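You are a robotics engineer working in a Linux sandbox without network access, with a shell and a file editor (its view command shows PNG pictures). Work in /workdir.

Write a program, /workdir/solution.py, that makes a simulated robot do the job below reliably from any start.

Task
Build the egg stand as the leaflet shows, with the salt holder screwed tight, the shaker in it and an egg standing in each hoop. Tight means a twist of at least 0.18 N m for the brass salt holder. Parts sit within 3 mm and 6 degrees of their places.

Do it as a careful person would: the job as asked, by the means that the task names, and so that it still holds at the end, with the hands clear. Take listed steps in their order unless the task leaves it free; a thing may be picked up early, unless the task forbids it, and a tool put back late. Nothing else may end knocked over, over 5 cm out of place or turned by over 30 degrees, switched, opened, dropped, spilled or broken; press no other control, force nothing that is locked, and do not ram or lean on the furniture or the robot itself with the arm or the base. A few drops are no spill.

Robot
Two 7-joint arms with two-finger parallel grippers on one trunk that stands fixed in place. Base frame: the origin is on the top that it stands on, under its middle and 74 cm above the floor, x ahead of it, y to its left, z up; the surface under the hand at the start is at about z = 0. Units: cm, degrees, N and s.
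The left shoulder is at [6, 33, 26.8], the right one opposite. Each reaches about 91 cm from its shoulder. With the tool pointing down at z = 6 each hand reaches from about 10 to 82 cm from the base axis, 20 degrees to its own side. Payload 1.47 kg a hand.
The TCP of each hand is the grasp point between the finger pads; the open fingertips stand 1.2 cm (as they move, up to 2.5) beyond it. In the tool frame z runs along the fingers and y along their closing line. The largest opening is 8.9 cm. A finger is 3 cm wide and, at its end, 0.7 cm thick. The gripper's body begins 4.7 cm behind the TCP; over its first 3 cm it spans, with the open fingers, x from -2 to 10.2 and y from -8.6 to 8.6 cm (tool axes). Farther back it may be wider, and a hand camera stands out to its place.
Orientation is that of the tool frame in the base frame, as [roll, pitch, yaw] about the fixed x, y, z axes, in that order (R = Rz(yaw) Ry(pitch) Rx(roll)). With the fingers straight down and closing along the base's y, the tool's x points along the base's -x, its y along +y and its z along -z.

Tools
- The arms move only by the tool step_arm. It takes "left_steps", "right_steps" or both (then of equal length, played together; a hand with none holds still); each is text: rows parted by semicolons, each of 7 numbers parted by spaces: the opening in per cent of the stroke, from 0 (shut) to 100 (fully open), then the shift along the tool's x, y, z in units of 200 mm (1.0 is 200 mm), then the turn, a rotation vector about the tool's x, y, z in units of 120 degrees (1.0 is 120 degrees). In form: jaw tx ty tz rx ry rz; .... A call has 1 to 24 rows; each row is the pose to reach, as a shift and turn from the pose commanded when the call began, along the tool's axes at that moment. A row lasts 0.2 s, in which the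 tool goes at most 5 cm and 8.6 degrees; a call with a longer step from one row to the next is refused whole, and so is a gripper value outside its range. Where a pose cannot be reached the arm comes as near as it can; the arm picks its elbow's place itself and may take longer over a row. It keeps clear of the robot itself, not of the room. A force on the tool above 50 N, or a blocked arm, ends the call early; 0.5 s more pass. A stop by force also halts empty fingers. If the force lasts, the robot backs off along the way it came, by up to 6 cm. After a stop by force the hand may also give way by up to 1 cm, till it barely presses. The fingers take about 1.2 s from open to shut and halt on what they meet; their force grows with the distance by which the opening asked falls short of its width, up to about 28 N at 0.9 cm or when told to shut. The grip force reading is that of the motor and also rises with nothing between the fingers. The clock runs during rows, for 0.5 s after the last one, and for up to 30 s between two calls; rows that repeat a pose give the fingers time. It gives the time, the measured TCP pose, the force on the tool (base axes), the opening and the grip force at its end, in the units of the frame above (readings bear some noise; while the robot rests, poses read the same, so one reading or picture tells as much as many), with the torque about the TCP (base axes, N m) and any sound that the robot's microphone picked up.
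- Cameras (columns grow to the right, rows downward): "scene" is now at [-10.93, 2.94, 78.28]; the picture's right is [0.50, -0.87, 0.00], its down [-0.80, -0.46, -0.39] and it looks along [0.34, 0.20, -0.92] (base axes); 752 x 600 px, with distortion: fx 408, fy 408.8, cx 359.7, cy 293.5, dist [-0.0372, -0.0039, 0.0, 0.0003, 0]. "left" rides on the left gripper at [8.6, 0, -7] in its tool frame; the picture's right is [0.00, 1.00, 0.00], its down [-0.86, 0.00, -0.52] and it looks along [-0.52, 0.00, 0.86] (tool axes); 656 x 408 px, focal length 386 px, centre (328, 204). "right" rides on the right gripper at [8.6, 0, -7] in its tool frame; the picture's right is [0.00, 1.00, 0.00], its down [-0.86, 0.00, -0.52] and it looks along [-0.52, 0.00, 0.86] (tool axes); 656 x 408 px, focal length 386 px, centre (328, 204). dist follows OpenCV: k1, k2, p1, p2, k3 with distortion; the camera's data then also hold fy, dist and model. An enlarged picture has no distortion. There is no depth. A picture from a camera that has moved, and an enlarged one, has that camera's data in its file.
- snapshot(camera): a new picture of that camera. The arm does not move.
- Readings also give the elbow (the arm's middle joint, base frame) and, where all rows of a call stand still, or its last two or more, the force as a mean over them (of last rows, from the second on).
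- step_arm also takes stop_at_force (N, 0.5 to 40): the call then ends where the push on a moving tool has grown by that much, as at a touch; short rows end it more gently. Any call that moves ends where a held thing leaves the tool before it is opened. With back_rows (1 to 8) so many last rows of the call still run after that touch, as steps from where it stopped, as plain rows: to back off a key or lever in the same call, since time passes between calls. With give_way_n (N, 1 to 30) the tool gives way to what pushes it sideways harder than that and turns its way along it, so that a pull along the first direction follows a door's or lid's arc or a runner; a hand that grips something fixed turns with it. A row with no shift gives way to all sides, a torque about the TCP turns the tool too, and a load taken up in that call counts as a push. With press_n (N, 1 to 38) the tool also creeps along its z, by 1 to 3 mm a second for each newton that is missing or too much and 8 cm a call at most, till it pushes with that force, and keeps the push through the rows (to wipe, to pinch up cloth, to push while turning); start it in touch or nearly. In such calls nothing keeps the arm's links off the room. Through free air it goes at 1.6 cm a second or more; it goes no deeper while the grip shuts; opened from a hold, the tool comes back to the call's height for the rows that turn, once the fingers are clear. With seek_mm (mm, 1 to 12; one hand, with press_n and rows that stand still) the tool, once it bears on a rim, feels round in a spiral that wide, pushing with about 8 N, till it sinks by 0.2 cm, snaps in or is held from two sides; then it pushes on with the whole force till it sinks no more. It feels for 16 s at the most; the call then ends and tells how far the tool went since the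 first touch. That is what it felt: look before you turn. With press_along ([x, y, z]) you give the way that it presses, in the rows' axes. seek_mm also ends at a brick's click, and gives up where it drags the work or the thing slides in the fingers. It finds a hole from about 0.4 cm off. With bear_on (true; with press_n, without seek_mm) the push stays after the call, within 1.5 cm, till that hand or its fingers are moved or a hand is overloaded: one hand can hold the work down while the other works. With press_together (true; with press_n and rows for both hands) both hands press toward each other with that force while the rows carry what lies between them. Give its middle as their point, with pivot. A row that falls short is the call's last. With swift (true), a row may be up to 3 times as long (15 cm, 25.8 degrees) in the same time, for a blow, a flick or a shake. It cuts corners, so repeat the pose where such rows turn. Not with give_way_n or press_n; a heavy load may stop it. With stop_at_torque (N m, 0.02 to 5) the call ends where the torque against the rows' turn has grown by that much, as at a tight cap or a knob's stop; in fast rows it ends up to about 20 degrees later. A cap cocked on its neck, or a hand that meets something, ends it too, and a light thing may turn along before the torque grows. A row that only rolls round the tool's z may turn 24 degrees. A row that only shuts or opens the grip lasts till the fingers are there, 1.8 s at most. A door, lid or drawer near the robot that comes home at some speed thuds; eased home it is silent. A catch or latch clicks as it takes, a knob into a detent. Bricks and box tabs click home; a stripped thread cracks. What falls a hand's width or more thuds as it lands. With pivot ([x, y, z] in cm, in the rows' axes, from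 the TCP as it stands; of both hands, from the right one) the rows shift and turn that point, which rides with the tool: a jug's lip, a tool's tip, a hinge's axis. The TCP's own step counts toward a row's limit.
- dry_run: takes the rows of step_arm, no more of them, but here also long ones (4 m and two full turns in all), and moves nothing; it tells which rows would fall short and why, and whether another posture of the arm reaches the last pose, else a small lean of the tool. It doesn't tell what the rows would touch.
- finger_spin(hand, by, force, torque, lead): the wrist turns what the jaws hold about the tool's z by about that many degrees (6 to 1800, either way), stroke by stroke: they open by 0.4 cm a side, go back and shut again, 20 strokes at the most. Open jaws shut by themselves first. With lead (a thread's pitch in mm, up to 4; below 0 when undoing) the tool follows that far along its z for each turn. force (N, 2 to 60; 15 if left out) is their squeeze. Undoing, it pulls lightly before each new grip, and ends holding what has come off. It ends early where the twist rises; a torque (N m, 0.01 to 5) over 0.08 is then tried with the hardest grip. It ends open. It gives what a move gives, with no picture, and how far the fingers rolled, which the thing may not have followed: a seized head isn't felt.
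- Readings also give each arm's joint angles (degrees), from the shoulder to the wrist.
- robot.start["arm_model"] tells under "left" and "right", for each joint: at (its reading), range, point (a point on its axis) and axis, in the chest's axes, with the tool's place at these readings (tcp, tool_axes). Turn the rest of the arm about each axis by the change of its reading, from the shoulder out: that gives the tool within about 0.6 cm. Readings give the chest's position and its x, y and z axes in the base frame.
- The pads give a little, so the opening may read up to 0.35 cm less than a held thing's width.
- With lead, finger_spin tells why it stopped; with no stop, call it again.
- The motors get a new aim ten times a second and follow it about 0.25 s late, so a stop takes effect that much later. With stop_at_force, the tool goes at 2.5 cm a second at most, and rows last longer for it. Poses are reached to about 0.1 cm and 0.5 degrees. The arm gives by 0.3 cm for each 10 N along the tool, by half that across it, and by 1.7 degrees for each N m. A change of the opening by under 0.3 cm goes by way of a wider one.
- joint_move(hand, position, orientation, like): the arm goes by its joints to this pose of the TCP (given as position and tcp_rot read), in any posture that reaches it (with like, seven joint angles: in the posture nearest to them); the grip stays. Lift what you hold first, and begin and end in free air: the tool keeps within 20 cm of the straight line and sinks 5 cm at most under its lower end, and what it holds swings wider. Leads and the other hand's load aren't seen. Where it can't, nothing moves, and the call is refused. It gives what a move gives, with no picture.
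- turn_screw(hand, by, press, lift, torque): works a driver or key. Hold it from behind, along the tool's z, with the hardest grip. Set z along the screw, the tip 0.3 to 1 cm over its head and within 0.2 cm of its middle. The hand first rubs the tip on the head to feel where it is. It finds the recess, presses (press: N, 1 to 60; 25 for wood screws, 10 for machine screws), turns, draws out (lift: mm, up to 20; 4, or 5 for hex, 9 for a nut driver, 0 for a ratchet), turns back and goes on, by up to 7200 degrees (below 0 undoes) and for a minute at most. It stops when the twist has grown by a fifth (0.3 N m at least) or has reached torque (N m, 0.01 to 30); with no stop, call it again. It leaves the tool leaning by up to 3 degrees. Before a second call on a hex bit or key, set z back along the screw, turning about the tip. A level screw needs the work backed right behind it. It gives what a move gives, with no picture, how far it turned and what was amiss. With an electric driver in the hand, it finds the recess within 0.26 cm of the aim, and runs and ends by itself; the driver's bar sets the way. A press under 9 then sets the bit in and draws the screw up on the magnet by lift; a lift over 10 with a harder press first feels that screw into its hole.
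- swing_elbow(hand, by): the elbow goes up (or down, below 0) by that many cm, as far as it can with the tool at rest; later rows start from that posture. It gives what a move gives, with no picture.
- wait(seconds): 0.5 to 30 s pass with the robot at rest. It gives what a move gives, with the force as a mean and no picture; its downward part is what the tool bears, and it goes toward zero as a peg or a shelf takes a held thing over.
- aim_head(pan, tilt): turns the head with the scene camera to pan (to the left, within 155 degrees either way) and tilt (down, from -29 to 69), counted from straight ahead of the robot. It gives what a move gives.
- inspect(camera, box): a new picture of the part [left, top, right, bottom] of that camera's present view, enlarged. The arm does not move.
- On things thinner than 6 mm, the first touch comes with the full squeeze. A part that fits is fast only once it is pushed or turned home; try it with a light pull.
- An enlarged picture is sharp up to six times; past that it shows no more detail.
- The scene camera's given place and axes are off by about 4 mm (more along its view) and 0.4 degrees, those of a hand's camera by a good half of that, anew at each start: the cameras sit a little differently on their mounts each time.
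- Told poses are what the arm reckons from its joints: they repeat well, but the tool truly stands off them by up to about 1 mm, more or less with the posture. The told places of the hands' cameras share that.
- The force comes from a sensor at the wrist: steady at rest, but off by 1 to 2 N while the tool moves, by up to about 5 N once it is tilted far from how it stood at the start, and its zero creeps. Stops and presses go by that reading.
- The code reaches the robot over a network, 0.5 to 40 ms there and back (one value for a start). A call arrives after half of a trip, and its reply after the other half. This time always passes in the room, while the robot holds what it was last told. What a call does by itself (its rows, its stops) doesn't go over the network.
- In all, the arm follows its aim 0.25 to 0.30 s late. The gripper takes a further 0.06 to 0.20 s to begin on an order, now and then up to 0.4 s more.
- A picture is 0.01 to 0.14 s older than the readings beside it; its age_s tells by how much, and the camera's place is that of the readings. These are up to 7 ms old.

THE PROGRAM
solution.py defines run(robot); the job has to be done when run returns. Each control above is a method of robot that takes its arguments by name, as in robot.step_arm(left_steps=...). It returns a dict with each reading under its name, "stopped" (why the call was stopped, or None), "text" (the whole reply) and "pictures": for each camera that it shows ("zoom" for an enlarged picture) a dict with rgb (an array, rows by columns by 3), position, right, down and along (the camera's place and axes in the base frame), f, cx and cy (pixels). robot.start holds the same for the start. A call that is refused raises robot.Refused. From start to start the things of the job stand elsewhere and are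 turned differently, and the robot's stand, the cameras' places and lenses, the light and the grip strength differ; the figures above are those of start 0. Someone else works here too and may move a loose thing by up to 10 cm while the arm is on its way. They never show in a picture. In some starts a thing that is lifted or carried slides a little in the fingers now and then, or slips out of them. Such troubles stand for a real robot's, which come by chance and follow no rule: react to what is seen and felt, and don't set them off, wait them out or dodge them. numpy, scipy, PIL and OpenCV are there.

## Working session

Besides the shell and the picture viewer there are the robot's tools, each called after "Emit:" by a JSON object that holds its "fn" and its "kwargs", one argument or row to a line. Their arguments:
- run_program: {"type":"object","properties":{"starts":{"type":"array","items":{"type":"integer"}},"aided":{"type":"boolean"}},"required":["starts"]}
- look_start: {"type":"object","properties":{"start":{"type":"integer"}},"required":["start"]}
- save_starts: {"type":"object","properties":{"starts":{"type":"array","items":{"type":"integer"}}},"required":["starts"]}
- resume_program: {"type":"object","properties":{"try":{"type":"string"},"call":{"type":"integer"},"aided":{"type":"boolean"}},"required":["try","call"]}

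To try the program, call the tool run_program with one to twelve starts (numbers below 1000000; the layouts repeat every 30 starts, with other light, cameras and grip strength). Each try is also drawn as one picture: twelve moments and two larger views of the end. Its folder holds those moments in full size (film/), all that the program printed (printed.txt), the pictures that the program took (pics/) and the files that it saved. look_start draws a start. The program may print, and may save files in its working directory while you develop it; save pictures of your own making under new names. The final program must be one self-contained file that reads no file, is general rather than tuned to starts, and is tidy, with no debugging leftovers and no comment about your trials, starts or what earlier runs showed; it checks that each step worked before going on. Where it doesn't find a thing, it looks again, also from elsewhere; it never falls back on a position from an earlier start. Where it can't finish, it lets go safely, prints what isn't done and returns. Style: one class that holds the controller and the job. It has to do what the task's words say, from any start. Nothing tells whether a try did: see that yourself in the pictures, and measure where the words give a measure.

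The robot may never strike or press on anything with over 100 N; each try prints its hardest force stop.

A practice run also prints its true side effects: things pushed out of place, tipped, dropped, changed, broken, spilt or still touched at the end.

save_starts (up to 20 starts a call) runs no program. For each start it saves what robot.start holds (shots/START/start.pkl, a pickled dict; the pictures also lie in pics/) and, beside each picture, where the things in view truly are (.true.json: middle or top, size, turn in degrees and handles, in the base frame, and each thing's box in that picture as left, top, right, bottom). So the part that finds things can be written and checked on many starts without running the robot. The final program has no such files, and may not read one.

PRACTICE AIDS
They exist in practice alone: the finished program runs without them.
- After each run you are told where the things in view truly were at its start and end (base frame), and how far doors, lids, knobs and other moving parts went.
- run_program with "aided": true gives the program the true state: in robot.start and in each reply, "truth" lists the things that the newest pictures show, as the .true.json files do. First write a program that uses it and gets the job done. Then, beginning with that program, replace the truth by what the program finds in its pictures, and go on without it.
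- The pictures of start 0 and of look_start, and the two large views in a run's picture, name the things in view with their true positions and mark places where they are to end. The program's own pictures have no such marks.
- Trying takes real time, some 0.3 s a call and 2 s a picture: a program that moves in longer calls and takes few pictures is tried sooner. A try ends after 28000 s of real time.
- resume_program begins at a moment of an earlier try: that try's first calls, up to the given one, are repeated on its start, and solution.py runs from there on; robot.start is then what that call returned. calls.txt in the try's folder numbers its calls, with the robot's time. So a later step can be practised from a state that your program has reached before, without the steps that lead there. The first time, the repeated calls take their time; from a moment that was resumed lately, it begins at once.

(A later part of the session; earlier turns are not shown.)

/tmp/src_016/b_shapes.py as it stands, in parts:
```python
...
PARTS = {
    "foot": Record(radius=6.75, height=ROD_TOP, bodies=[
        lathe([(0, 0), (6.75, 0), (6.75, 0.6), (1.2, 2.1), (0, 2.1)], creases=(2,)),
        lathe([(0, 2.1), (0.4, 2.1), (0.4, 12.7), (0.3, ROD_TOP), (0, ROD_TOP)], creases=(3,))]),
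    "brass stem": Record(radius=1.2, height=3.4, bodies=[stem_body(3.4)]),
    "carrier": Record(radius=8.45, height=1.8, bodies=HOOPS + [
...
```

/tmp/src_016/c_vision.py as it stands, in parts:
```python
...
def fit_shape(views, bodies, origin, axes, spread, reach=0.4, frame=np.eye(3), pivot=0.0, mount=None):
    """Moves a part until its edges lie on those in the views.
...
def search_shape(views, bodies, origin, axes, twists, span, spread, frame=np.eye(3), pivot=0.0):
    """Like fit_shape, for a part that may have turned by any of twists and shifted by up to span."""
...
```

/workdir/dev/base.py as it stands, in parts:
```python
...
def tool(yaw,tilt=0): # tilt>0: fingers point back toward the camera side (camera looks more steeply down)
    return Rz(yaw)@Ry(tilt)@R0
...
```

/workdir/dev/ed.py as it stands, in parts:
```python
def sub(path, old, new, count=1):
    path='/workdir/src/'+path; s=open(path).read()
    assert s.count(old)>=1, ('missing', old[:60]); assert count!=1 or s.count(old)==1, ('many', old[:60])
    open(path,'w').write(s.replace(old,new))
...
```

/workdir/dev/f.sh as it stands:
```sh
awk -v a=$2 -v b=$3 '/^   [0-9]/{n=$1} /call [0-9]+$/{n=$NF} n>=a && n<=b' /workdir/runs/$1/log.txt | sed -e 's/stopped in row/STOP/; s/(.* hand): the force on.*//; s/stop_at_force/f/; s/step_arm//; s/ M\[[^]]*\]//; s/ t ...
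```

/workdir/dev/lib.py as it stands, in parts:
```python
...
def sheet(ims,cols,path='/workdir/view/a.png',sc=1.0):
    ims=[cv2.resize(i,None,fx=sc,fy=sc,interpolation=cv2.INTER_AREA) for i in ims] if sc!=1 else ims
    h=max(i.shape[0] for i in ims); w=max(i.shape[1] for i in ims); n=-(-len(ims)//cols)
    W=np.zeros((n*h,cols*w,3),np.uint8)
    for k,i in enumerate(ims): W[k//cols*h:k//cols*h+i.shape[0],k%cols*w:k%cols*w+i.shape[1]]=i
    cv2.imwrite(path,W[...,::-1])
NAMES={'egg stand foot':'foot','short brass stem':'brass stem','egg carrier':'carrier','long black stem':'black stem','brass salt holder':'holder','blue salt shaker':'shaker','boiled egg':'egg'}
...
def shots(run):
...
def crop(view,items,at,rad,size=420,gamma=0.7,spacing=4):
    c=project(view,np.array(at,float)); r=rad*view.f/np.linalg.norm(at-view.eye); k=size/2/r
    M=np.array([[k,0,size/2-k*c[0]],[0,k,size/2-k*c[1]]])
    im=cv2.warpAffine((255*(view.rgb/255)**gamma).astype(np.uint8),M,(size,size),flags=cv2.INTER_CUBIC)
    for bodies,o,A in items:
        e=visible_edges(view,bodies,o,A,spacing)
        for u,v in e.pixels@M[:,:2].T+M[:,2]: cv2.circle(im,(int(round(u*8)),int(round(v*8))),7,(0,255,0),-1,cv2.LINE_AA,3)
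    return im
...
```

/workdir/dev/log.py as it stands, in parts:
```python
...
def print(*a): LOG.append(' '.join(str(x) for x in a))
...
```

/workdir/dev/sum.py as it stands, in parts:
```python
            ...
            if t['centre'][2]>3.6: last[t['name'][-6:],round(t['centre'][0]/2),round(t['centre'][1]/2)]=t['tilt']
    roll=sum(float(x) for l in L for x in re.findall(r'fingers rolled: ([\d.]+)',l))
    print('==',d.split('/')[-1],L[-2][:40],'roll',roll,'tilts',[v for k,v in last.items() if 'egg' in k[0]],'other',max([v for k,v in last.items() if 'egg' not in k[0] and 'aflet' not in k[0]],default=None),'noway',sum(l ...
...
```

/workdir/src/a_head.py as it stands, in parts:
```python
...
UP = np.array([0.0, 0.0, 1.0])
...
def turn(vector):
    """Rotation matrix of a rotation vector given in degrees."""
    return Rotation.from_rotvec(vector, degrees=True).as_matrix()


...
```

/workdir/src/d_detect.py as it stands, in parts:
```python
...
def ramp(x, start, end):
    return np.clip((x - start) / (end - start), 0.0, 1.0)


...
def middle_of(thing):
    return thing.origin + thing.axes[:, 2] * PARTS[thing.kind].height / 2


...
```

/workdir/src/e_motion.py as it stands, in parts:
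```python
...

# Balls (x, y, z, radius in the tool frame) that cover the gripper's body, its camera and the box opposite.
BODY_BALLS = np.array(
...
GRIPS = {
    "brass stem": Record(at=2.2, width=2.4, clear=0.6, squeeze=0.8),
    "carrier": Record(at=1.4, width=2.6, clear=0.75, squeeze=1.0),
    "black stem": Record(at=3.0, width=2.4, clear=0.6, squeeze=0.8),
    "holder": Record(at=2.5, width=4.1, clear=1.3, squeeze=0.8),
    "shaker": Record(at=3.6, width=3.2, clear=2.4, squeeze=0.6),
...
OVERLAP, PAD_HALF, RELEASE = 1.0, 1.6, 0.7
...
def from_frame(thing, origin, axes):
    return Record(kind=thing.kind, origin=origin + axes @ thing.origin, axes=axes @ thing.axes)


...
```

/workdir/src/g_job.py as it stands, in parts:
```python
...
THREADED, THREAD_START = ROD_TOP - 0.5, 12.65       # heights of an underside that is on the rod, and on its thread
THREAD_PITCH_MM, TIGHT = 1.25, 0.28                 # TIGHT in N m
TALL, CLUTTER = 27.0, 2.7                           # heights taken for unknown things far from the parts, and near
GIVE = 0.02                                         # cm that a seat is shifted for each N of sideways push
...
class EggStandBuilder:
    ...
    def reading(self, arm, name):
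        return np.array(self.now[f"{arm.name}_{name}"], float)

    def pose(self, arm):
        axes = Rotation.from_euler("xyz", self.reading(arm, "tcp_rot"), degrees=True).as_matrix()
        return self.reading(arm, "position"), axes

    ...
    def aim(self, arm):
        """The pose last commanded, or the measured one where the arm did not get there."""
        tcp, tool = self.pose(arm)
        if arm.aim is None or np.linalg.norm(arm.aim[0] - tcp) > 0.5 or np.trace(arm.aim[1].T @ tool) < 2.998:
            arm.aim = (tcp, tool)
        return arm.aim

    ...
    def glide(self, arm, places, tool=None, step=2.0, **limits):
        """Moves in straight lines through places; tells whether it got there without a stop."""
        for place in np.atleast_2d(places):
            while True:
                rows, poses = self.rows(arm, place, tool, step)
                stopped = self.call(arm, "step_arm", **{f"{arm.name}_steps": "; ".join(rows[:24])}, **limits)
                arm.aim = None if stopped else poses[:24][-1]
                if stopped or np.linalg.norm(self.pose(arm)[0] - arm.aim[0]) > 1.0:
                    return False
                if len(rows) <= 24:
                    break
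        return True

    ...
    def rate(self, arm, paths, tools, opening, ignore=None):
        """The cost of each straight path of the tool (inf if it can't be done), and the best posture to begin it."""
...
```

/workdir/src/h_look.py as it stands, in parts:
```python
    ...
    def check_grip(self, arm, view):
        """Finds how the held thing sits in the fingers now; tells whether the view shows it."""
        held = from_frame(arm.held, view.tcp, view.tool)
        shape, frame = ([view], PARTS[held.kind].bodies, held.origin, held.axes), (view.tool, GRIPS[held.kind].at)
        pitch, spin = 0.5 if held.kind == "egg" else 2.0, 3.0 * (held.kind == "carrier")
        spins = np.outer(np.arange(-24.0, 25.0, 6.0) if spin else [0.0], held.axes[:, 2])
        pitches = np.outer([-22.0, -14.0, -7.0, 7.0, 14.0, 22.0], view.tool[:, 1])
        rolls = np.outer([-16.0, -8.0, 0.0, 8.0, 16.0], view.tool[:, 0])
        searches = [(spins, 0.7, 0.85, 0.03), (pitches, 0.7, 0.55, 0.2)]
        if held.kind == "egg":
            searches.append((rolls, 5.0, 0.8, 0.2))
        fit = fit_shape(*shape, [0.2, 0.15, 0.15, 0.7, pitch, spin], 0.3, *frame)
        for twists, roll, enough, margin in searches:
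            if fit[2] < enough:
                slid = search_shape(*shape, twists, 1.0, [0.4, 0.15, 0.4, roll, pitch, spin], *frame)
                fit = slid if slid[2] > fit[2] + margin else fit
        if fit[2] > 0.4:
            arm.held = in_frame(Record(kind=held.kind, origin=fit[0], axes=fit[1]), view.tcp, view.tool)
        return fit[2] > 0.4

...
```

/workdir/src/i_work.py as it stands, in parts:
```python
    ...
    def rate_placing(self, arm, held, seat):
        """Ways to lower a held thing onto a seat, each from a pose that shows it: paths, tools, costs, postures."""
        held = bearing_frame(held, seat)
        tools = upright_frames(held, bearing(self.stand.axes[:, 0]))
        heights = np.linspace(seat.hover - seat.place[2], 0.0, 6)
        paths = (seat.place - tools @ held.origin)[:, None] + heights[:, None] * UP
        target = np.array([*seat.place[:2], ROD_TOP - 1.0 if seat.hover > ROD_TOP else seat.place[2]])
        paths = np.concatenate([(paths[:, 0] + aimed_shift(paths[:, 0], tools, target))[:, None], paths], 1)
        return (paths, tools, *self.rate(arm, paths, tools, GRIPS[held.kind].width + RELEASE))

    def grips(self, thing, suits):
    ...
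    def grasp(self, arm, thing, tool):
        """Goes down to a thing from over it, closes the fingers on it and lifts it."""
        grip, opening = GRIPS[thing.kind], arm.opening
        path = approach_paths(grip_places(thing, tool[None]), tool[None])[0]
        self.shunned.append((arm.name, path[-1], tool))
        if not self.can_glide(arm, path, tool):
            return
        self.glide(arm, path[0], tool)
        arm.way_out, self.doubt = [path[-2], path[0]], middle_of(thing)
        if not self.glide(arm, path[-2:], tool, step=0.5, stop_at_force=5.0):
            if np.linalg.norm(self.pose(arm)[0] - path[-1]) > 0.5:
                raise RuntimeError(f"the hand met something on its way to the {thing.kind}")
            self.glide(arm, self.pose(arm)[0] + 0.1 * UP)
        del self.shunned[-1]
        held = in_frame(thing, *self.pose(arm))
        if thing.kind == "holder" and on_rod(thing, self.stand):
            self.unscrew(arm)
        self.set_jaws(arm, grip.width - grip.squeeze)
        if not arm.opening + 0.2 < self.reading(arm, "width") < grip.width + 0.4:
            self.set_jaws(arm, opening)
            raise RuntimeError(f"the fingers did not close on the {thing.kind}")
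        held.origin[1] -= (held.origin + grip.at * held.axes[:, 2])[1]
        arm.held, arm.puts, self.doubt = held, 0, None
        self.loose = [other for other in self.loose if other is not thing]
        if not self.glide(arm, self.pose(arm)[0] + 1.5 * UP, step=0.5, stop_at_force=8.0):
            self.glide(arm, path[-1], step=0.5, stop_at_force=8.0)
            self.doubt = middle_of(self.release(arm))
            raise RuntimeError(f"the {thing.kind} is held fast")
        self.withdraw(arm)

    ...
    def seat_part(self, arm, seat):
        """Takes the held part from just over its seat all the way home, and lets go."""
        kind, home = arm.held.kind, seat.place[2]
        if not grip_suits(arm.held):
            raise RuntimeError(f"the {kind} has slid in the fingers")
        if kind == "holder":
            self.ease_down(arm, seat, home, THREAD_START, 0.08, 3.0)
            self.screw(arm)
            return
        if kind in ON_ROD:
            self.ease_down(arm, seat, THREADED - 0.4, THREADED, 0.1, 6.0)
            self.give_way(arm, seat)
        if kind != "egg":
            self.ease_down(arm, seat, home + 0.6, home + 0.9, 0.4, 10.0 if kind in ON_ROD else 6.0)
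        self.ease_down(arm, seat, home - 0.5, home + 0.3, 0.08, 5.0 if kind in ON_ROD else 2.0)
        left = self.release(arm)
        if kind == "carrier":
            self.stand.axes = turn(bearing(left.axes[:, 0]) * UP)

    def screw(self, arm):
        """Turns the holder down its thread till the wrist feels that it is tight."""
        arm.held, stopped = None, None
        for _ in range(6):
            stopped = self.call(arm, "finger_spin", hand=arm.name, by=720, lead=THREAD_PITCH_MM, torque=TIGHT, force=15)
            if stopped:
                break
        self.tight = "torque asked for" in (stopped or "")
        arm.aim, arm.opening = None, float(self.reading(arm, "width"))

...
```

```bash
cd /workdir && sed -n 143,148p runs/019_start131/calls.txt | cut -c1-300; for d in runs/01[4679]_*; do grep -B1 -m1 finger_spin $d/log.txt | head -1 | sed -e 's/stopped in.*/STOP/; s/step_arm//; s/stop_at_force/f/' | tr -s ' ' | cut -c1-110 | tr '\n' ' '; echo ${d#runs/} $(grep -o "fingers rolled: [0-9.]* | strokes: [0-9]*" $d/log.txt | sed 's/fingers rolled: //; s/ | strokes: /\//; s/\.0//' | tr '\n' ' '); done | sed 's/ M\[[^]]*\]//; s/ w4[^ ]* g[^ ]*//; s/^ [0-9]* t[0-9]*//'
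```

```text
143 250.3 s step_arm
144 251.4 s wait
145 254.6 s step_arm
146 272.6 s finger_spin
147 273.6 s step_arm
148 274.5 s step_arm
 l {'f': 3.0} p[24.33, 9.68, 16.56] F[0.6, -2.3, -1.3] STOP 014_start0 720/5 720/6 323/5
 r {'f': 3.0} p[28.82, 15.91, 16.29] F[-0.2, -0.1, -1.3] STOP 014_start1 720/6 720/6 10/2
 l {'f': 3.0} p[35.02, 18.32, 16.47] F[0.4, -2.3, -0.7] STOP 014_start2 720/5 720/6 10/2
 l {'f': 3.0} p[34.9, -2.72, 16.35] F[0.9, 0.3, -0.1] STOP 014_start3 720/5 720/5 10/2
 l {'f': 4.0} p[34.12, -5.63, 16.32] F[0.0, 1.9, 0.5] STOP 014_start5 720/5 720/5 11/2
 r {'f': 4.0} p[31.85, -0.08, 16.31] F[-1.0, 1.3, -2.8] STOP 014_start7 720/5 720/5 11/2
 r {'f': 3.0} p[40.17, 27.46, 16.26] F[1.8, 2.9, -0.5] STOP 016_start10 720/5 720/5 10/2
 r {'f': 3.0} p[36.58, -11.99, 16.37] F[0.3, -2.3, -1.7] STOP 016_start12 720/5 720/6 10/2
 l {'f': 3.0} p[33.63, 27.87, 16.36] F[3.7, 1.4, -3.5] STOP 016_start13 720/6 720/6 10/2
 l {'f': 3.75} p[37.68, 6.87, 16.4] F[0.2, -0.5, 0.1] STOP 016_start14 720/5 720/5 20/2
 r {'f': 3.0} p[31.73, -15.81, 16.4] F[1.1, 1.0, -2.5] STOP 016_start15 720/5 720/5 10/2
 l {'f': 3.75} p[37.93, 5.21, 16.33] F[-2.2, 0.5, 0.7] STOP 016_start16 720/6 720/6 10/2
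 r {'f': 3.0} p[33.4, 25.97, 16.3] F[-0.4, 1.4, -0.8] STOP 016_start17 720/5 720/5 26/2
 l {'f': 3.0} p[39.1, -1.66, 16.32] F[0.6, 0.2, -1.3] STOP 016_start18 720/5 720/5 26/2
 l {'f': 3.0} p[35.07, 17.49, 16.52] F[0.3, 0.0, 0.1] STOP 016_start4 720/6 720/6 159/4
 r {'f': 3.75} p[34.29, 26.62, 16.44] F[-0.5, -1.4, 0.6] STOP 016_start6 720/5 720/5 1/2
 l {'f': 3.75} p[37.46, 18.07, 16.32] F[-0.7, 0.7, 0.6] STOP 016_start8 720/5 720/5 17/2
 r {'f': 3.0} p[28.91, 13.78, 16.27] F[-0.9, -2.2, 1.4] STOP 016_start9 720/5 720/5 9/2
 l {'f': 3.0} p[38.78, 27.82, 16.3] F[-0.4, -1.9, -0.2] STOP 017_start17 720/5 720/6 10/2
 l {'f': 3.0} p[30.46, -10.94, 16.58] F[0.1, 0.3, 0.3] STOP 017_start19 720/6 720/6 132/4
 l {'f': 3.0} p[42.23, 5.17, 16.31] F[0.3, 1.2, 0.1] STOP 017_start20 720/5 720/5 10/2
 l {'f': 3.0} p[42.2, -15.5, 16.32] F[1.1, 0.0, -0.2] STOP 017_start21 720/6 720/6 10/2
 l {'f': 3.0} p[36.94, 13.41, 16.28] F[1.1, -0.4, -2.3] STOP 017_start23 720/5 720/6 10/2
 l {'f': 3.0} p[34.77, 24.22, 16.27] F[-3.3, 1.5, 0.2] STOP 017_start24 720/5 720/5 10/2
 l {'f': 3.0} p[32.57, -4.16, 16.57] F[-0.4, -0.1, -0.2] STOP 017_start25 720/5 720/5 86/3
 l {'f': 5.25} p[39.39, 4.07, 16.32] F[-0.3, -0.5, 0.1] STOP 017_start26 720/5 720/5 10/2
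 r {'f': 3.0} p[36.36, -11.48, 16.38] F[-0.5, -2.2, -0.3] STOP 017_start27 720/5 720/5 10/2
 l {'f': 3.0} p[37.45, 6.66, 16.37] F[-0.5, 1.8, -1.7] STOP 017_start28 720/5 720/5 11/2
 l {'f': 3.0} p[27.01, -1.8, 16.33] F[0.5, 0.8, 0.9] STOP 017_start29 720/5 720/5 10/2
 r {'f': 3.75} p[38.37, 5.21, 16.31] F[0.3, -0.9, -0.8] STOP 017_start71 720/5 720/5 10/2
 l {'f': 3.0} p[39.31, 4.09, 16.35] F[1.0, 1.8, -0.1] STOP 019_start116 720/5 720/5 10/2
 l {'f': 3.0} p[34.82, -2.81, 16.43] F[1.0, -1.4, -1.3] STOP 019_start123 720/5 720/5 10/2
 l {'f': 3.75} p[37.44, 18.14, 16.32] F[0.1, -0.1, -0.2] STOP 019_start128 720/5 720/6 27/2
 r {'f': 3.0} p[38.4, 5.09, 16.4] F[-0.3, 2.7, -4.7] STOP 019_start131 0/0 720/5 720/5 24/2
 l {'f': 3.75} p[44.02, 1.62, 16.31] F[-1.8, -0.6, -0.7] STOP 019_start134 720/5 720/5 10/2
 l {'f': 3.0} p[35.05, -14.14, 16.43] F[-0.6, -0.8, 0.2] STOP 019_start142 720/5 720/5 33/3
 l {'f': 3.0} p[34.14, -5.47, 16.49] F[-0.9, -0.5, 0.8] STOP 019_start155 720/5 720/6 10/2
 r {'f': 3.75} p[31.77, -0.09, 16.33] F[-0.4, -0.4, -1.9] STOP 019_start157 720/5 720/5 10/2
 l {'f': 3.0} p[30.71, -10.9, 16.48] F[-0.9, 0.2, -0.9] STOP 019_start169 720/5 720/5 170/3
 l {'f': 3.0} p[39.22, 4.18, 16.31] F[1.1, 2.2, 0.2] STOP 019_start176 720/5 720/5 11/2
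 l {'f': 3.75} p[36.41, -11.51, 16.34] F[-0.2, 0.6, -1.7] STOP 019_start177 720/5 720/5 1/2
 l {'f': 3.0} p[35.02, 17.44, 16.3] F[-1.0, -1.8, -0.4] STOP 019_start184 720/5 720/6 10/2
```

```bash
cd /workdir && cp solution.py /tmp/solution_019.py && cat > solution.py <<'EOF'
import numpy as np
def show(tag,r):
    print(tag,'t',r['time'],'p',r['right_position'],'rot',r['right_tcp_rot'],'F',r.get('right_mean force') or r['right_force'],'w',r['right_width'],'q',r['right_joint angles'],r['stopped'])
def holder(robot):
    r=robot.snapshot(camera='right'); print('   ',[(t['name'][:10],t['centre'],t['tilt'],t['yaw']) for t in r['truth'] if 'holder' in t['name'] or 'foot' in t['name']])
def run(robot):
    show('start',robot.wait(seconds=0.5)); holder(robot)
    print(robot.start['arm_model']['right']['range'] if 'arm_model' in robot.start else '')
    r=robot.finger_spin(hand='right',by=30,lead=1.25,torque=0.28,force=15); show('spin',r); print(r['text'][-200:]); holder(robot)
EOF
```

```text
(no output)
```

Emit:
{"fn": "resume_program", "kwargs": {
  "try": "019_start131",
  "call": 145,
  "aided": true
}}

```text
start 131: the program ran to its end; ended at 269 s after 4 calls; force stops 0; side effects: none; picture: runs/020_start131/film.png
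truly, at the start (base frame, cm): egg stand foot middle [38.4, 5.2, 6.5], turned -172.0 degrees; short brass stem middle [14.3, -17.9, 1.7], turned 173.0 degrees; egg carrier middle [38.7, -16.4, 0.9], turned 59.0 degrees; long black stem middle [20.2, -2.2, 2.3], turned 25.0 degrees; blue salt shaker middle [14.1, 4.4, 3.2], turned 147.0 degrees; boiled egg middle [46.9, 41.1, 2.9], turned -27.0 degrees; boiled egg middle [9.1, 15.0, 2.9], turned 34.0 degrees; boiled egg middle [16.5, 20.5, 2.9], turned -81.0 degrees; boiled egg middle [42.1, 21.8, 2.9], turned 76.0 degrees; boiled egg middle [51.5, 32.9, 2.9], turned -133.0 degrees; boiled egg middle [31.7, 21.0, 2.9], turned 69.0 degrees; brass salt holder middle [21.8, 13.1, 1.8], turned 121.0 degrees; egg stand leaflet middle [61.9, 7.0, 13.3], turned -90.0 degrees; pulp egg flat middle [32.0, 33.0, 0.9], turned -90.0 degrees; yellow scrap tray middle [43.0, -36.0, 1.3], turned -90.0 degrees; worn brown seal middle [33.0, -39.0, 0.4], turned -90.0 degrees
truly, at the end (base frame, cm): egg stand foot middle [38.4, 5.2, 6.5], turned -172.0 degrees; short brass stem middle [38.4, 5.2, 3.9], turned -174.0 degrees; egg carrier middle [38.5, 5.2, 6.5], turned 38.0 degrees; long black stem middle [38.4, 5.2, 9.7], turned 64.0 degrees; blue salt shaker middle [14.1, 4.4, 3.2], turned 147.0 degrees; boiled egg middle [46.9, 41.1, 2.9], turned -27.0 degrees; boiled egg middle [9.1, 15.0, 2.9], turned 34.0 degrees; boiled egg middle [16.5, 20.5, 2.9], turned -81.0 degrees; boiled egg middle [42.1, 21.8, 2.9], turned 76.0 degrees; boiled egg middle [51.5, 32.9, 2.9], turned -133.0 degrees; boiled egg middle [31.7, 21.0, 2.9], turned 69.0 degrees; brass salt holder middle [38.4, 5.2, 14.3], turned 62.0 degrees; egg stand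 leaflet middle [61.9, 7.0, 13.3], turned -90.0 degrees; pulp egg flat middle [32.0, 33.0, 0.9], turned -90.0 degrees; yellow scrap tray middle [43.0, -36.0, 1.3], turned -90.0 degrees
start t 255.6 p [38.46, 5.05, 16.61] rot [179.9, 0.1, -97.1] F [-0.62, 0.46, -1.35] w 4.08 q [55.2, 9.5, -6.0, 116.0, 1.4, 54.5, 145.6] None
    [('egg stand ', [38.4, 5.2, 6.5], 0, -172.0), ('brass salt', [38.5, 5.2, 14.5], 0, 88.0)]
[[-175.0, 175.0], [-116.0, 118.0], [-175.0, 175.0], [-3.0, 181.0], [-175.0, 175.0], [-95.0, 178.0], [-175.0, 175.0]]
spin t 268.6 p [38.48, 5.06, 16.59] rot [179.8, 0.0, -72.0] F [0.13, 0.0, -0.29] w 6.12 q [52.2, 9.6, -2.9, 115.8, 0.7, 54.7, 120.9] None
0.9]
right_elbow: [12.38, -25.19, 54.78]
chest position: [0.01, -0.0, 26.81]
chest axes: [[1.0, 0.0, 0.0], [0.0, 1.0, 0.0], [0.0, 0.0, 1.0]]
head pan, tilt: [4.0, 63.8]
fingers rolled: 30.0
strokes: 1
    [('egg stand ', [38.4, 5.2, 6.5], 0, -172.0), ('brass salt', [38.4, 5.2, 14.3], 0, 62.0)]
```

```bash
cd /workdir && cat > solution.py <<'EOF'
import numpy as np
def show(tag,r):
    print(tag,'t',r['time'],'p',r['right_position'],'F',r.get('right_mean force') or r['right_force'],'M',r['right_moment'],'w',r['right_width'],'q7',r['right_joint angles'][6],(r['stopped'] or '')[:60])
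def holder(robot):
    r=robot.snapshot(camera='right'); print('   ',[(t['name'][:10],t['centre'],t['tilt'],t['yaw']) for t in r['truth'] if 'holder' in t['name'] or 'foot' in t['name']])
def run(robot):
    j=100*3.3/8.89
    def go(dz,roll,n,**k): return robot.step_arm(right_steps='; '.join(f'{j} 0 0 {dz*i/n/20} 0 0 {roll*i/n/120}' for i in range(1,n+1)),**k)
    for h in('left','right'):
        m=robot.start.get('arm_model',{}).get(h)
        if m: print(np.array(m['axis'][6])@np.array(m['tool_axes'][2]))
    show('up',go(-0.8,0,4)); show('back',go(0,-120,12)); holder(robot)
    show('down',go(1.4,0,17,stop_at_force=3.0)); show('wait',robot.wait(seconds=0.5)); holder(robot)
    show('press',go(0,0,5,press_n=4.0)); holder(robot)
    show('pull',go(-0.3,0,4,stop_at_force=3.0)); holder(robot)
    show('press+roll',go(0,120,24,press_n=4.0)); show('wait',robot.wait(seconds=0.5)); holder(robot)
    show('pull',go(-0.4,0,8,stop_at_force=3.0)); show('wait',robot.wait(seconds=0.5)); holder(robot)
    for i in range(3):
        r=robot.finger_spin(hand='right',by=720,lead=1.25,torque=0.28,force=15); show('spin',r); print(r['text'][-90:].split('tilt')[-1].replace('\n',' ')); holder(robot)
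        if r['stopped']: break
EOF
```

```text
(no output)
```

Emit:
{"fn": "resume_program", "kwargs": {
  "try": "019_start131",
  "call": 145,
  "aided": true
}}

```text
start 131: the program ran to its end; ended at 388 s after 20 calls; force stops 0; side effects: none; picture: runs/021_start131/film.png
truly, at the start (base frame, cm): egg stand foot middle [38.4, 5.2, 6.5], turned -172.0 degrees; short brass stem middle [14.3, -17.9, 1.7], turned 173.0 degrees; egg carrier middle [38.7, -16.4, 0.9], turned 59.0 degrees; long black stem middle [20.2, -2.2, 2.3], turned 25.0 degrees; blue salt shaker middle [14.1, 4.4, 3.2], turned 147.0 degrees; boiled egg middle [46.9, 41.1, 2.9], turned -27.0 degrees; boiled egg middle [9.1, 15.0, 2.9], turned 34.0 degrees; boiled egg middle [16.5, 20.5, 2.9], turned -81.0 degrees; boiled egg middle [42.1, 21.8, 2.9], turned 76.0 degrees; boiled egg middle [51.5, 32.9, 2.9], turned -133.0 degrees; boiled egg middle [31.7, 21.0, 2.9], turned 69.0 degrees; brass salt holder middle [21.8, 13.1, 1.8], turned 121.0 degrees; egg stand leaflet middle [61.9, 7.0, 13.3], turned -90.0 degrees; pulp egg flat middle [32.0, 33.0, 0.9], turned -90.0 degrees; yellow scrap tray middle [43.0, -36.0, 1.3], turned -90.0 degrees; worn brown seal middle [33.0, -39.0, 0.4], turned -90.0 degrees
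truly, at the end (base frame, cm): egg stand foot middle [38.4, 5.2, 6.5], turned -173.0 degrees; short brass stem middle [38.3, 5.2, 3.9], turned -175.0 degrees; egg carrier middle [38.4, 5.2, 6.5], turned 38.0 degrees; long black stem middle [38.4, 5.2, 9.7], turned 64.0 degrees; blue salt shaker middle [14.1, 4.4, 3.2], turned 147.0 degrees; boiled egg middle [46.9, 41.1, 2.9], turned -27.0 degrees; boiled egg middle [9.1, 15.0, 2.9], turned 34.0 degrees; boiled egg middle [16.5, 20.5, 2.9], turned -81.0 degrees; boiled egg middle [42.1, 21.8, 2.9], turned 76.0 degrees; boiled egg middle [51.5, 32.9, 2.9], turned -133.0 degrees; boiled egg middle [31.7, 21.0, 2.9], turned 69.0 degrees; brass salt holder middle [38.4, 5.2, 13.8], turned 165.0 degrees; egg stand leaflet middle [61.9, 7.0, 13.3], turned -90.0 degrees; pulp egg flat middle [32.0, 33.0, 0.9], turned -90.0 degrees; yellow scrap tray middle [43.0, -36.0, 1.3], turned -90.0 degrees
-1.00000017
1.00000005
up t 256.0 p [38.52, 5.02, 17.43] F [0.2, 0.3, -1.3] M [-0.05, 0.03, -0.01] w 4.08 q7 145.7 
back t 258.9 p [38.46, 5.06, 17.4] F [-0.2, 0.1, -1.3] M [0.01, -0.03, 0.01] w 4.08 q7 26.8 
    [('egg stand ', [38.4, 5.2, 6.5], 0, -172.0), ('brass salt', [38.4, 5.0, 15.3], 0, -152.0)]
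down t 262.2 p [38.5, 5.16, 16.62] F [0.5, 2.5, -1.6] M [0.11, -0.02, 0.0] w 4.08 q7 26.9 stopped in row 13 (right hand): the force on the tool change
wait t 263.2 p [38.49, 5.11, 16.64] F [-0.35, 2.19, -1.73] M [0.07, 0.0, -0.01] w 4.08 q7 26.8 
    [('egg stand ', [38.4, 5.2, 6.5], 0, -172.0), ('brass salt', [38.4, 5.1, 14.5], 2, -151.0)]
press t 264.7 p [38.5, 5.19, 16.43] F [-1.03, 2.43, 1.81] M [-0.02, 0.06, 0.0] w 4.08 q7 26.9 
    [('egg stand ', [38.4, 5.2, 6.5], 0, -172.0), ('brass salt', [38.4, 5.2, 14.3], 1, -151.0)]
pull t 266.4 p [38.48, 5.18, 16.43] F [0.0, 2.3, -0.4] M [0.02, 0.01, -0.01] w 4.08 q7 26.9 stopped in row 4 (right hand): the force on the tool changed
    [('egg stand ', [38.4, 5.2, 6.5], 0, -172.0), ('brass salt', [38.4, 5.2, 14.3], 1, -151.0)]
press+roll t 271.8 p [38.4, 5.08, 16.42] F [-3.7, -1.0, 4.6] M [-0.05, -0.01, 0.03] w 4.08 q7 146.0 
wait t 272.8 p [38.4, 5.09, 16.42] F [-3.73, -1.27, 4.88] M [-0.06, -0.02, 0.04] w 4.05 q7 146.1 
    [('egg stand ', [38.4, 5.2, 6.5], 0, -172.0), ('brass salt', [38.4, 5.2, 14.3], 0, 90.0)]
pull t 274.9 p [38.4, 5.08, 16.42] F [-1.2, 0.6, -0.3] M [-0.02, 0.0, -0.02] w 4.05 q7 146.1 stopped in row 8 (right hand): the force on the tool changed
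wait t 275.9 p [38.4, 5.09, 16.42] F [-2.44, -0.09, 0.33] M [-0.04, -0.02, -0.02] w 4.05 q7 146.1 
    [('egg stand ', [38.4, 5.2, 6.5], 0, -172.0), ('brass salt', [38.4, 5.2, 14.3], 0, 90.0)]
spin t 328.2 p [38.41, 5.16, 16.16] F [-0.26, 0.2, 0.12] M [-0.04, -0.04, 0.0] w 6.09 q7 148.4 
: [4.0, 63.8] fingers rolled: 720.0 strokes: 5
    [('egg stand ', [38.4, 5.2, 6.5], 0, -172.0), ('brass salt', [38.4, 5.2, 14.0], 0, 92.0)]
spin t 387.6 p [38.35, 5.19, 16.07] F [0.0, 0.21, -0.32] M [-0.06, -0.02, 0.0] w 6.12 q7 22.2 the twist at the wrist rose to the torque asked for
gers rolled: 647.0 strokes: 6 stopped: the twist at the wrist rose to the torque asked for
    [('egg stand ', [38.4, 5.2, 6.5], 0, -173.0), ('brass salt', [38.4, 5.2, 13.8], 0, 165.0)]
```

```bash
cd /workdir
python3 - <<'EOF'
import glob,re,numpy as np,collections
R=collections.defaultdict(list)
for f in sorted(glob.glob('/workdir/runs/01[679]_*/log.txt')):
    for l in open(f):
        m=re.match(r'(review|REVIEW-BAD) (\d) egg .* tilt ([\d.]+) err \[(.*?)\] truetilt (\d+) sup ([\d.]+)',l)
        if m and np.abs(np.array(m[4].split(),float)).max()<0.6: R[int(m[2])].append((int(m[5]),float(m[3]),float(m[6]),m[1]=='review'))
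for n in sorted(R):
    a=np.array(R[n]); print('views',n,len(a))
    for t in sorted(set(a[:,0])):
        b=a[a[:,0]==t]; print('   true',int(t),'n',len(b),'passed',int(b[:,3].sum()),'measured',np.round(np.percentile(b[:,1],[0,10,50,90,100]),1))
EOF
```

```text
views 1 243
   true 0 n 57 passed 57 measured [0.3 0.5 1.2 2.  2.1]
   true 1 n 71 passed 67 measured [0.1 0.4 1.3 2.1 3.5]
   true 2 n 55 passed 55 measured [0.4 0.8 1.7 2.7 3. ]
   true 3 n 31 passed 28 measured [0.4 1.4 2.3 3.8 5.2]
   true 4 n 16 passed 9 measured [1.4 2.  3.8 4.9 7.3]
   true 5 n 8 passed 3 measured [3.1 3.5 4.2 5.6 5.7]
   true 6 n 2 passed 0 measured [5.7 5.7 5.7 5.7 5.7]
   true 7 n 2 passed 1 measured [2.6 2.8 3.8 4.7 4.9]
   true 8 n 1 passed 0 measured [5.1 5.1 5.1 5.1 5.1]
views 3 41
   true 1 n 5 passed 5 measured [0.5 0.5 1.4 1.9 2.2]
   true 2 n 4 passed 4 measured [1.6 1.8 2.6 3.5 3.9]
   true 3 n 9 passed 7 measured [2.8 3.3 3.9 4.1 4.1]
   true 4 n 12 passed 3 measured [2.8 3.4 4.4 4.9 5. ]
   true 5 n 6 passed 1 measured [3.4 3.8 4.9 6.3 6.7]
   true 6 n 2 passed 0 measured [5.6 5.7 5.9 6.2 6.3]
   true 7 n 2 passed 0 measured [6.8 6.9 7.1 7.3 7.4]
   true 8 n 1 passed 0 measured [6.7 6.7 6.7 6.7 6.7]
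views 4 294
   true 0 n 75 passed 75 measured [0.1 0.6 1.2 2.2 3.3]
   true 1 n 95 passed 92 measured [0.1 0.6 1.6 2.8 4.1]
   true 2 n 66 passed 62 measured [0.5 1.2 2.3 3.6 5. ]
   true 3 n 41 passed 34 measured [1.  2.1 3.  4.4 5.6]
   true 4 n 12 passed 6 measured [1.7 2.7 4.  5.1 5.6]
   true 5 n 4 passed 1 measured [3.8 4.  4.4 4.7 4.8]
   true 7 n 1 passed 0 measured [7.8 7.8 7.8 7.8 7.8]
```

```bash
cd /workdir && rm -f view/a.png; W=150 sh dev/f.sh 019_start176 336 356; cat > /tmp/t.py <<'EOF'
exec(open('/workdir/dev/lib.py').read())
ims=[]
for v in shots('019_start176'):
    if 340<=v.d.n<=360 and v.d.held is not None:
        held=from_frame(v.d.held,v.tcp,v.tool); k='egg'
        t=min([t for t in v.d.truth if NAMES.get(t['name'])==k],key=lambda t:np.linalg.norm(middle_of(held)-t['centre']))
        bodies,at=PARTS[k].bodies,GRIPS[k].at
        f=fit_shape([v],bodies,held.origin,held.axes,[0.2,0.15,0.15,0.7,0.5,0],0.3,v.tool,at)
        s=search_shape([v],bodies,held.origin,held.axes,[np.zeros(3)],1.0,[0.4,0.15,0.4,0.7,0.5,0],v.tool,at)
        g=search_shape([v],bodies,held.origin,held.axes,[p*v.tool[:,0] for p in (-16,-8,0,8,16)],1.0,[0.4,0.15,0.4,5,0.5,0],v.tool,at)
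        print(v.d.n,v.d.by,t['tilt'],t['yaw'],f[2],s[2],g[2],v.tool.T@g[1][:,2],v.tool.T@held.axes[:,2])
        ims+=[crop(v,[(bodies,x[0],x[1])],middle_of(held),4.0,size=300) for x in (f,g)]
sheet(ims[:4],4)
EOF
python3 /tmp/t.py
```

```text
 336 t665 r {'f': 5.0} p[33.04, 4.04, 10.65] F[0.0, -0.1, -0.8] w4.36 g11.1 
 337 t666 wait r {'seconds': 0.5} p[33.04, 4.04, 10.66] F[-0.02, -0.08, -0.94] w4.36 g10.8 
 338 t671 r {'f': 2.0} p[33.08, 4.02, 9.27] F[0.0, -0.6, -0.5] w4.36 g10.7 STOP 20 
 339 t672 r p[33.07, 4.02, 9.27] F[0.05, -0.12, -0.43] w5.16 g0.0 
 340 t674 r p[32.96, 4.04, 15.98] F[0.0, -0.1, -0.7] w5.16 g0.0 
 341 t675 r p[30.42, 8.85, 17.46] F[0.1, -0.2, -0.4] w5.16 g0.0 
stand foot [39.27 4.03 6.41] tilt 0.0 err [ 0.07 -0.07 -0.09] tt 0 yaw -0.9 True [('egg stand', 0, -176.0), ('egg carri', 0, -61.0)]
review 1 egg [33.09 4.09 7.67] tilt 1.6 err [ 0.09 -0.01 -0.03] tt 1 sup 0.99 score 0.84
PICK egg [31.42 33.66 0.05] right cost 2.3 tilt -15 yaw -200 q [62. 72. 0. 23. 15. 87. 82.] cpu 2.2 call 342
 343 t679 r p[30.44, 8.84, 17.49] F[-0.01, 0.01, -0.37] w6.04 g0.0 
345 POSTURE [62. 72. 0. 23. 15. 87. 82.] [59.4, 68.7, 11.5, 28.8, 4.5, 84.3, 83.4]
sight True egg [31.41 33.55 2.99] tilt 0.0 err [-0.09 0.05 -0.21] tt 0 sup 0.67 score 0.82
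 348 t684 r p[33.33, 32.68, 12.09] F[0.1, 0.2, -0.2] w6.04 g0.0 
 349 t687 r {'f': 5.0} p[31.65, 33.33, 5.66] F[0.3, 0.5, -0.1] w6.04 g0.0 
 350 t689 r {'f': 5.0} p[31.65, 33.29, 4.19] F[0.1, -0.1, 1.0] w6.04 g0.0 
 351 t690 r p[31.73, 33.48, 4.42] F[0.3, 0.79, 2.92] w4.4 g13.5 
 352 t692 r {'f': 8.0} p[31.71, 33.36, 5.88] F[0.0, 0.3, -1.1] w4.4 g12.6 
 353 t693 r p[33.29, 32.74, 12.06] F[0.2, 0.3, -0.8] w4.4 g12.9 
CARRY [42.46 9.35 4.83] tilt -15 yaw -121 call 354
grip egg [45.27 13.74 14.71] tilt 14.0 err [0.27 0.14 0.31] tt 11 moved [ 0.09 0.13 -0.4 ] turned 14.0 True
stand foot [39.24 4.05 6.41] tilt 0.0 err [ 0.04 -0.05 -0.09] tt 0 yaw -1.0 True [('egg stand', 0, -176.0), ('egg carri', 0, -61.0)]
CARRY None tilt -15 yaw -121 call 355
CARRY [27.25 18.75 0. ] table tilt -29 yaw -151 call 356
grip egg [31.73 21.16 9.89] tilt 0.3 err [0.33 0.06 0.29] tt 18 moved [ 0.05 -0.04 -0.08] turned 0.1 True
355 put 11 130.0 0.453755646944046 0.4933171570301056 0.9720430970191956 [-0.263 -0.174 -0.949] [-0.262 -0.003 -0.965]
357 set_down 18 103.0 0.7048404216766357 0.7115147709846497 0.7622697949409485 [-0.488 -0.041 -0.872] [-0.488 -0.005 -0.873]
360 come_over 18 103.0 0.7624930143356323 0.7895647287368774 0.8042961955070496 [-0.488 -0.062 -0.871] [-0.488 -0.007 -0.873]
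```

```bash
cd /workdir && cat > /tmp/e3.py <<'EOF'
exec(open('dev/ed.py').read())
sub('h_look.py','''        searches = [(spins, 0.7, 0.85, 0.03), (pitches, 0.7, 0.55, 0.2)]
        if held.kind == "egg":
            searches.append((rolls, 5.0, 0.8, 0.2))
''','''        searches = [(spins, 0.7, 0.85, 0.03), (pitches, 0.7, 0.55, 0.2)]
        if held.kind == "egg":
            searches.insert(1, (rolls, 5.0, 0.8, 0.2))
''')
sub('e_motion.py','''# Balls (x, y, z, radius in the tool frame)''','''def roll_room(chain, postures):
    """How far the last joint can still turn the tool about its z, the way that tightens."""
    last = postures[..., 6]
    return chain.high[6] - last if chain.axes[6] @ chain.tool[:, 2] > 0 else last - chain.low[6]


# Balls (x, y, z, radius in the tool frame)''')
sub('i_work.py','''        return (paths, tools, *self.rate(arm, paths, tools, GRIPS[held.kind].width + RELEASE))
''','''        costs, postures = self.rate(arm, paths, tools, GRIPS[held.kind].width + RELEASE)
        if held.kind == "holder" and seat.spot is not None:
            costs += 5.0 * ramp(roll_room(arm.chain, postures), FIRST_TURN + 15.0, 30.0)
        return paths, tools, costs, postures
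''')
sub('i_work.py','''            self.screw(arm)
            return
''','''            self.start_thread(arm)
            self.screw(arm)
            return
''')
sub('i_work.py','''    def screw(self, arm):
''','''    def start_thread(self, arm):
        """Gives the holder its first turn under a light push, and tries with a light pull that it has caught."""
        tcp, tool = self.aim(arm)
        angle = min(FIRST_TURN, roll_room(arm.chain, self.reading(arm, "joint angles")) - 5.0)
        self.glide(arm, tcp, turn(-angle * UP) @ tool, press_n=4.0, pivot=arm.held.origin.tolist())
        arm.aim, seated = None, self.pose(arm)[0]
        self.glide(arm, seated + 0.4 * UP, step=0.05, stop_at_force=8.0)
        if self.pose(arm)[0][2] > seated[2] + 0.15:
            raise RuntimeError("the holder does not catch on its thread")

    def screw(self, arm):
''')
sub('g_job.py','''THREAD_PITCH_MM, TIGHT = 1.25, 0.28                 # TIGHT in N m
''','''THREAD_PITCH_MM, FIRST_TURN = 1.25, 110.0           # the first turn is made without letting go
TIGHT = 0.28                                        # N m
''')
EOF
python3 /tmp/e3.py && cat src/*.py dev/log.py > solution.py && python3 dev/plan_sim.py 1 4 19 27 2>&1 | tail -12
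```

```text
4 1 42s foot 39,22 braL3.4 carL1.9 blaR2.4 holL2.4 shaR1.5 eggR1.8 eggL2.1 eggR3.6 eggL3.1 eggL4.6 eggL9.2VIA eggL3.1
19 1 33s foot 35,-15 braL2.9 carL1.1 blaL1.2 holL5.9VIA holL1.1 shaR2.4 eggR2.0 eggL2.3 eggR2.8 eggL2.8 eggL2.9 eggL2.3
27 1 20s foot 31,-15 braL3.0 carL0.9 blaL1.5 shaL0.5 eggL1.6 eggR2.5 eggR2.6 eggL2.3
```

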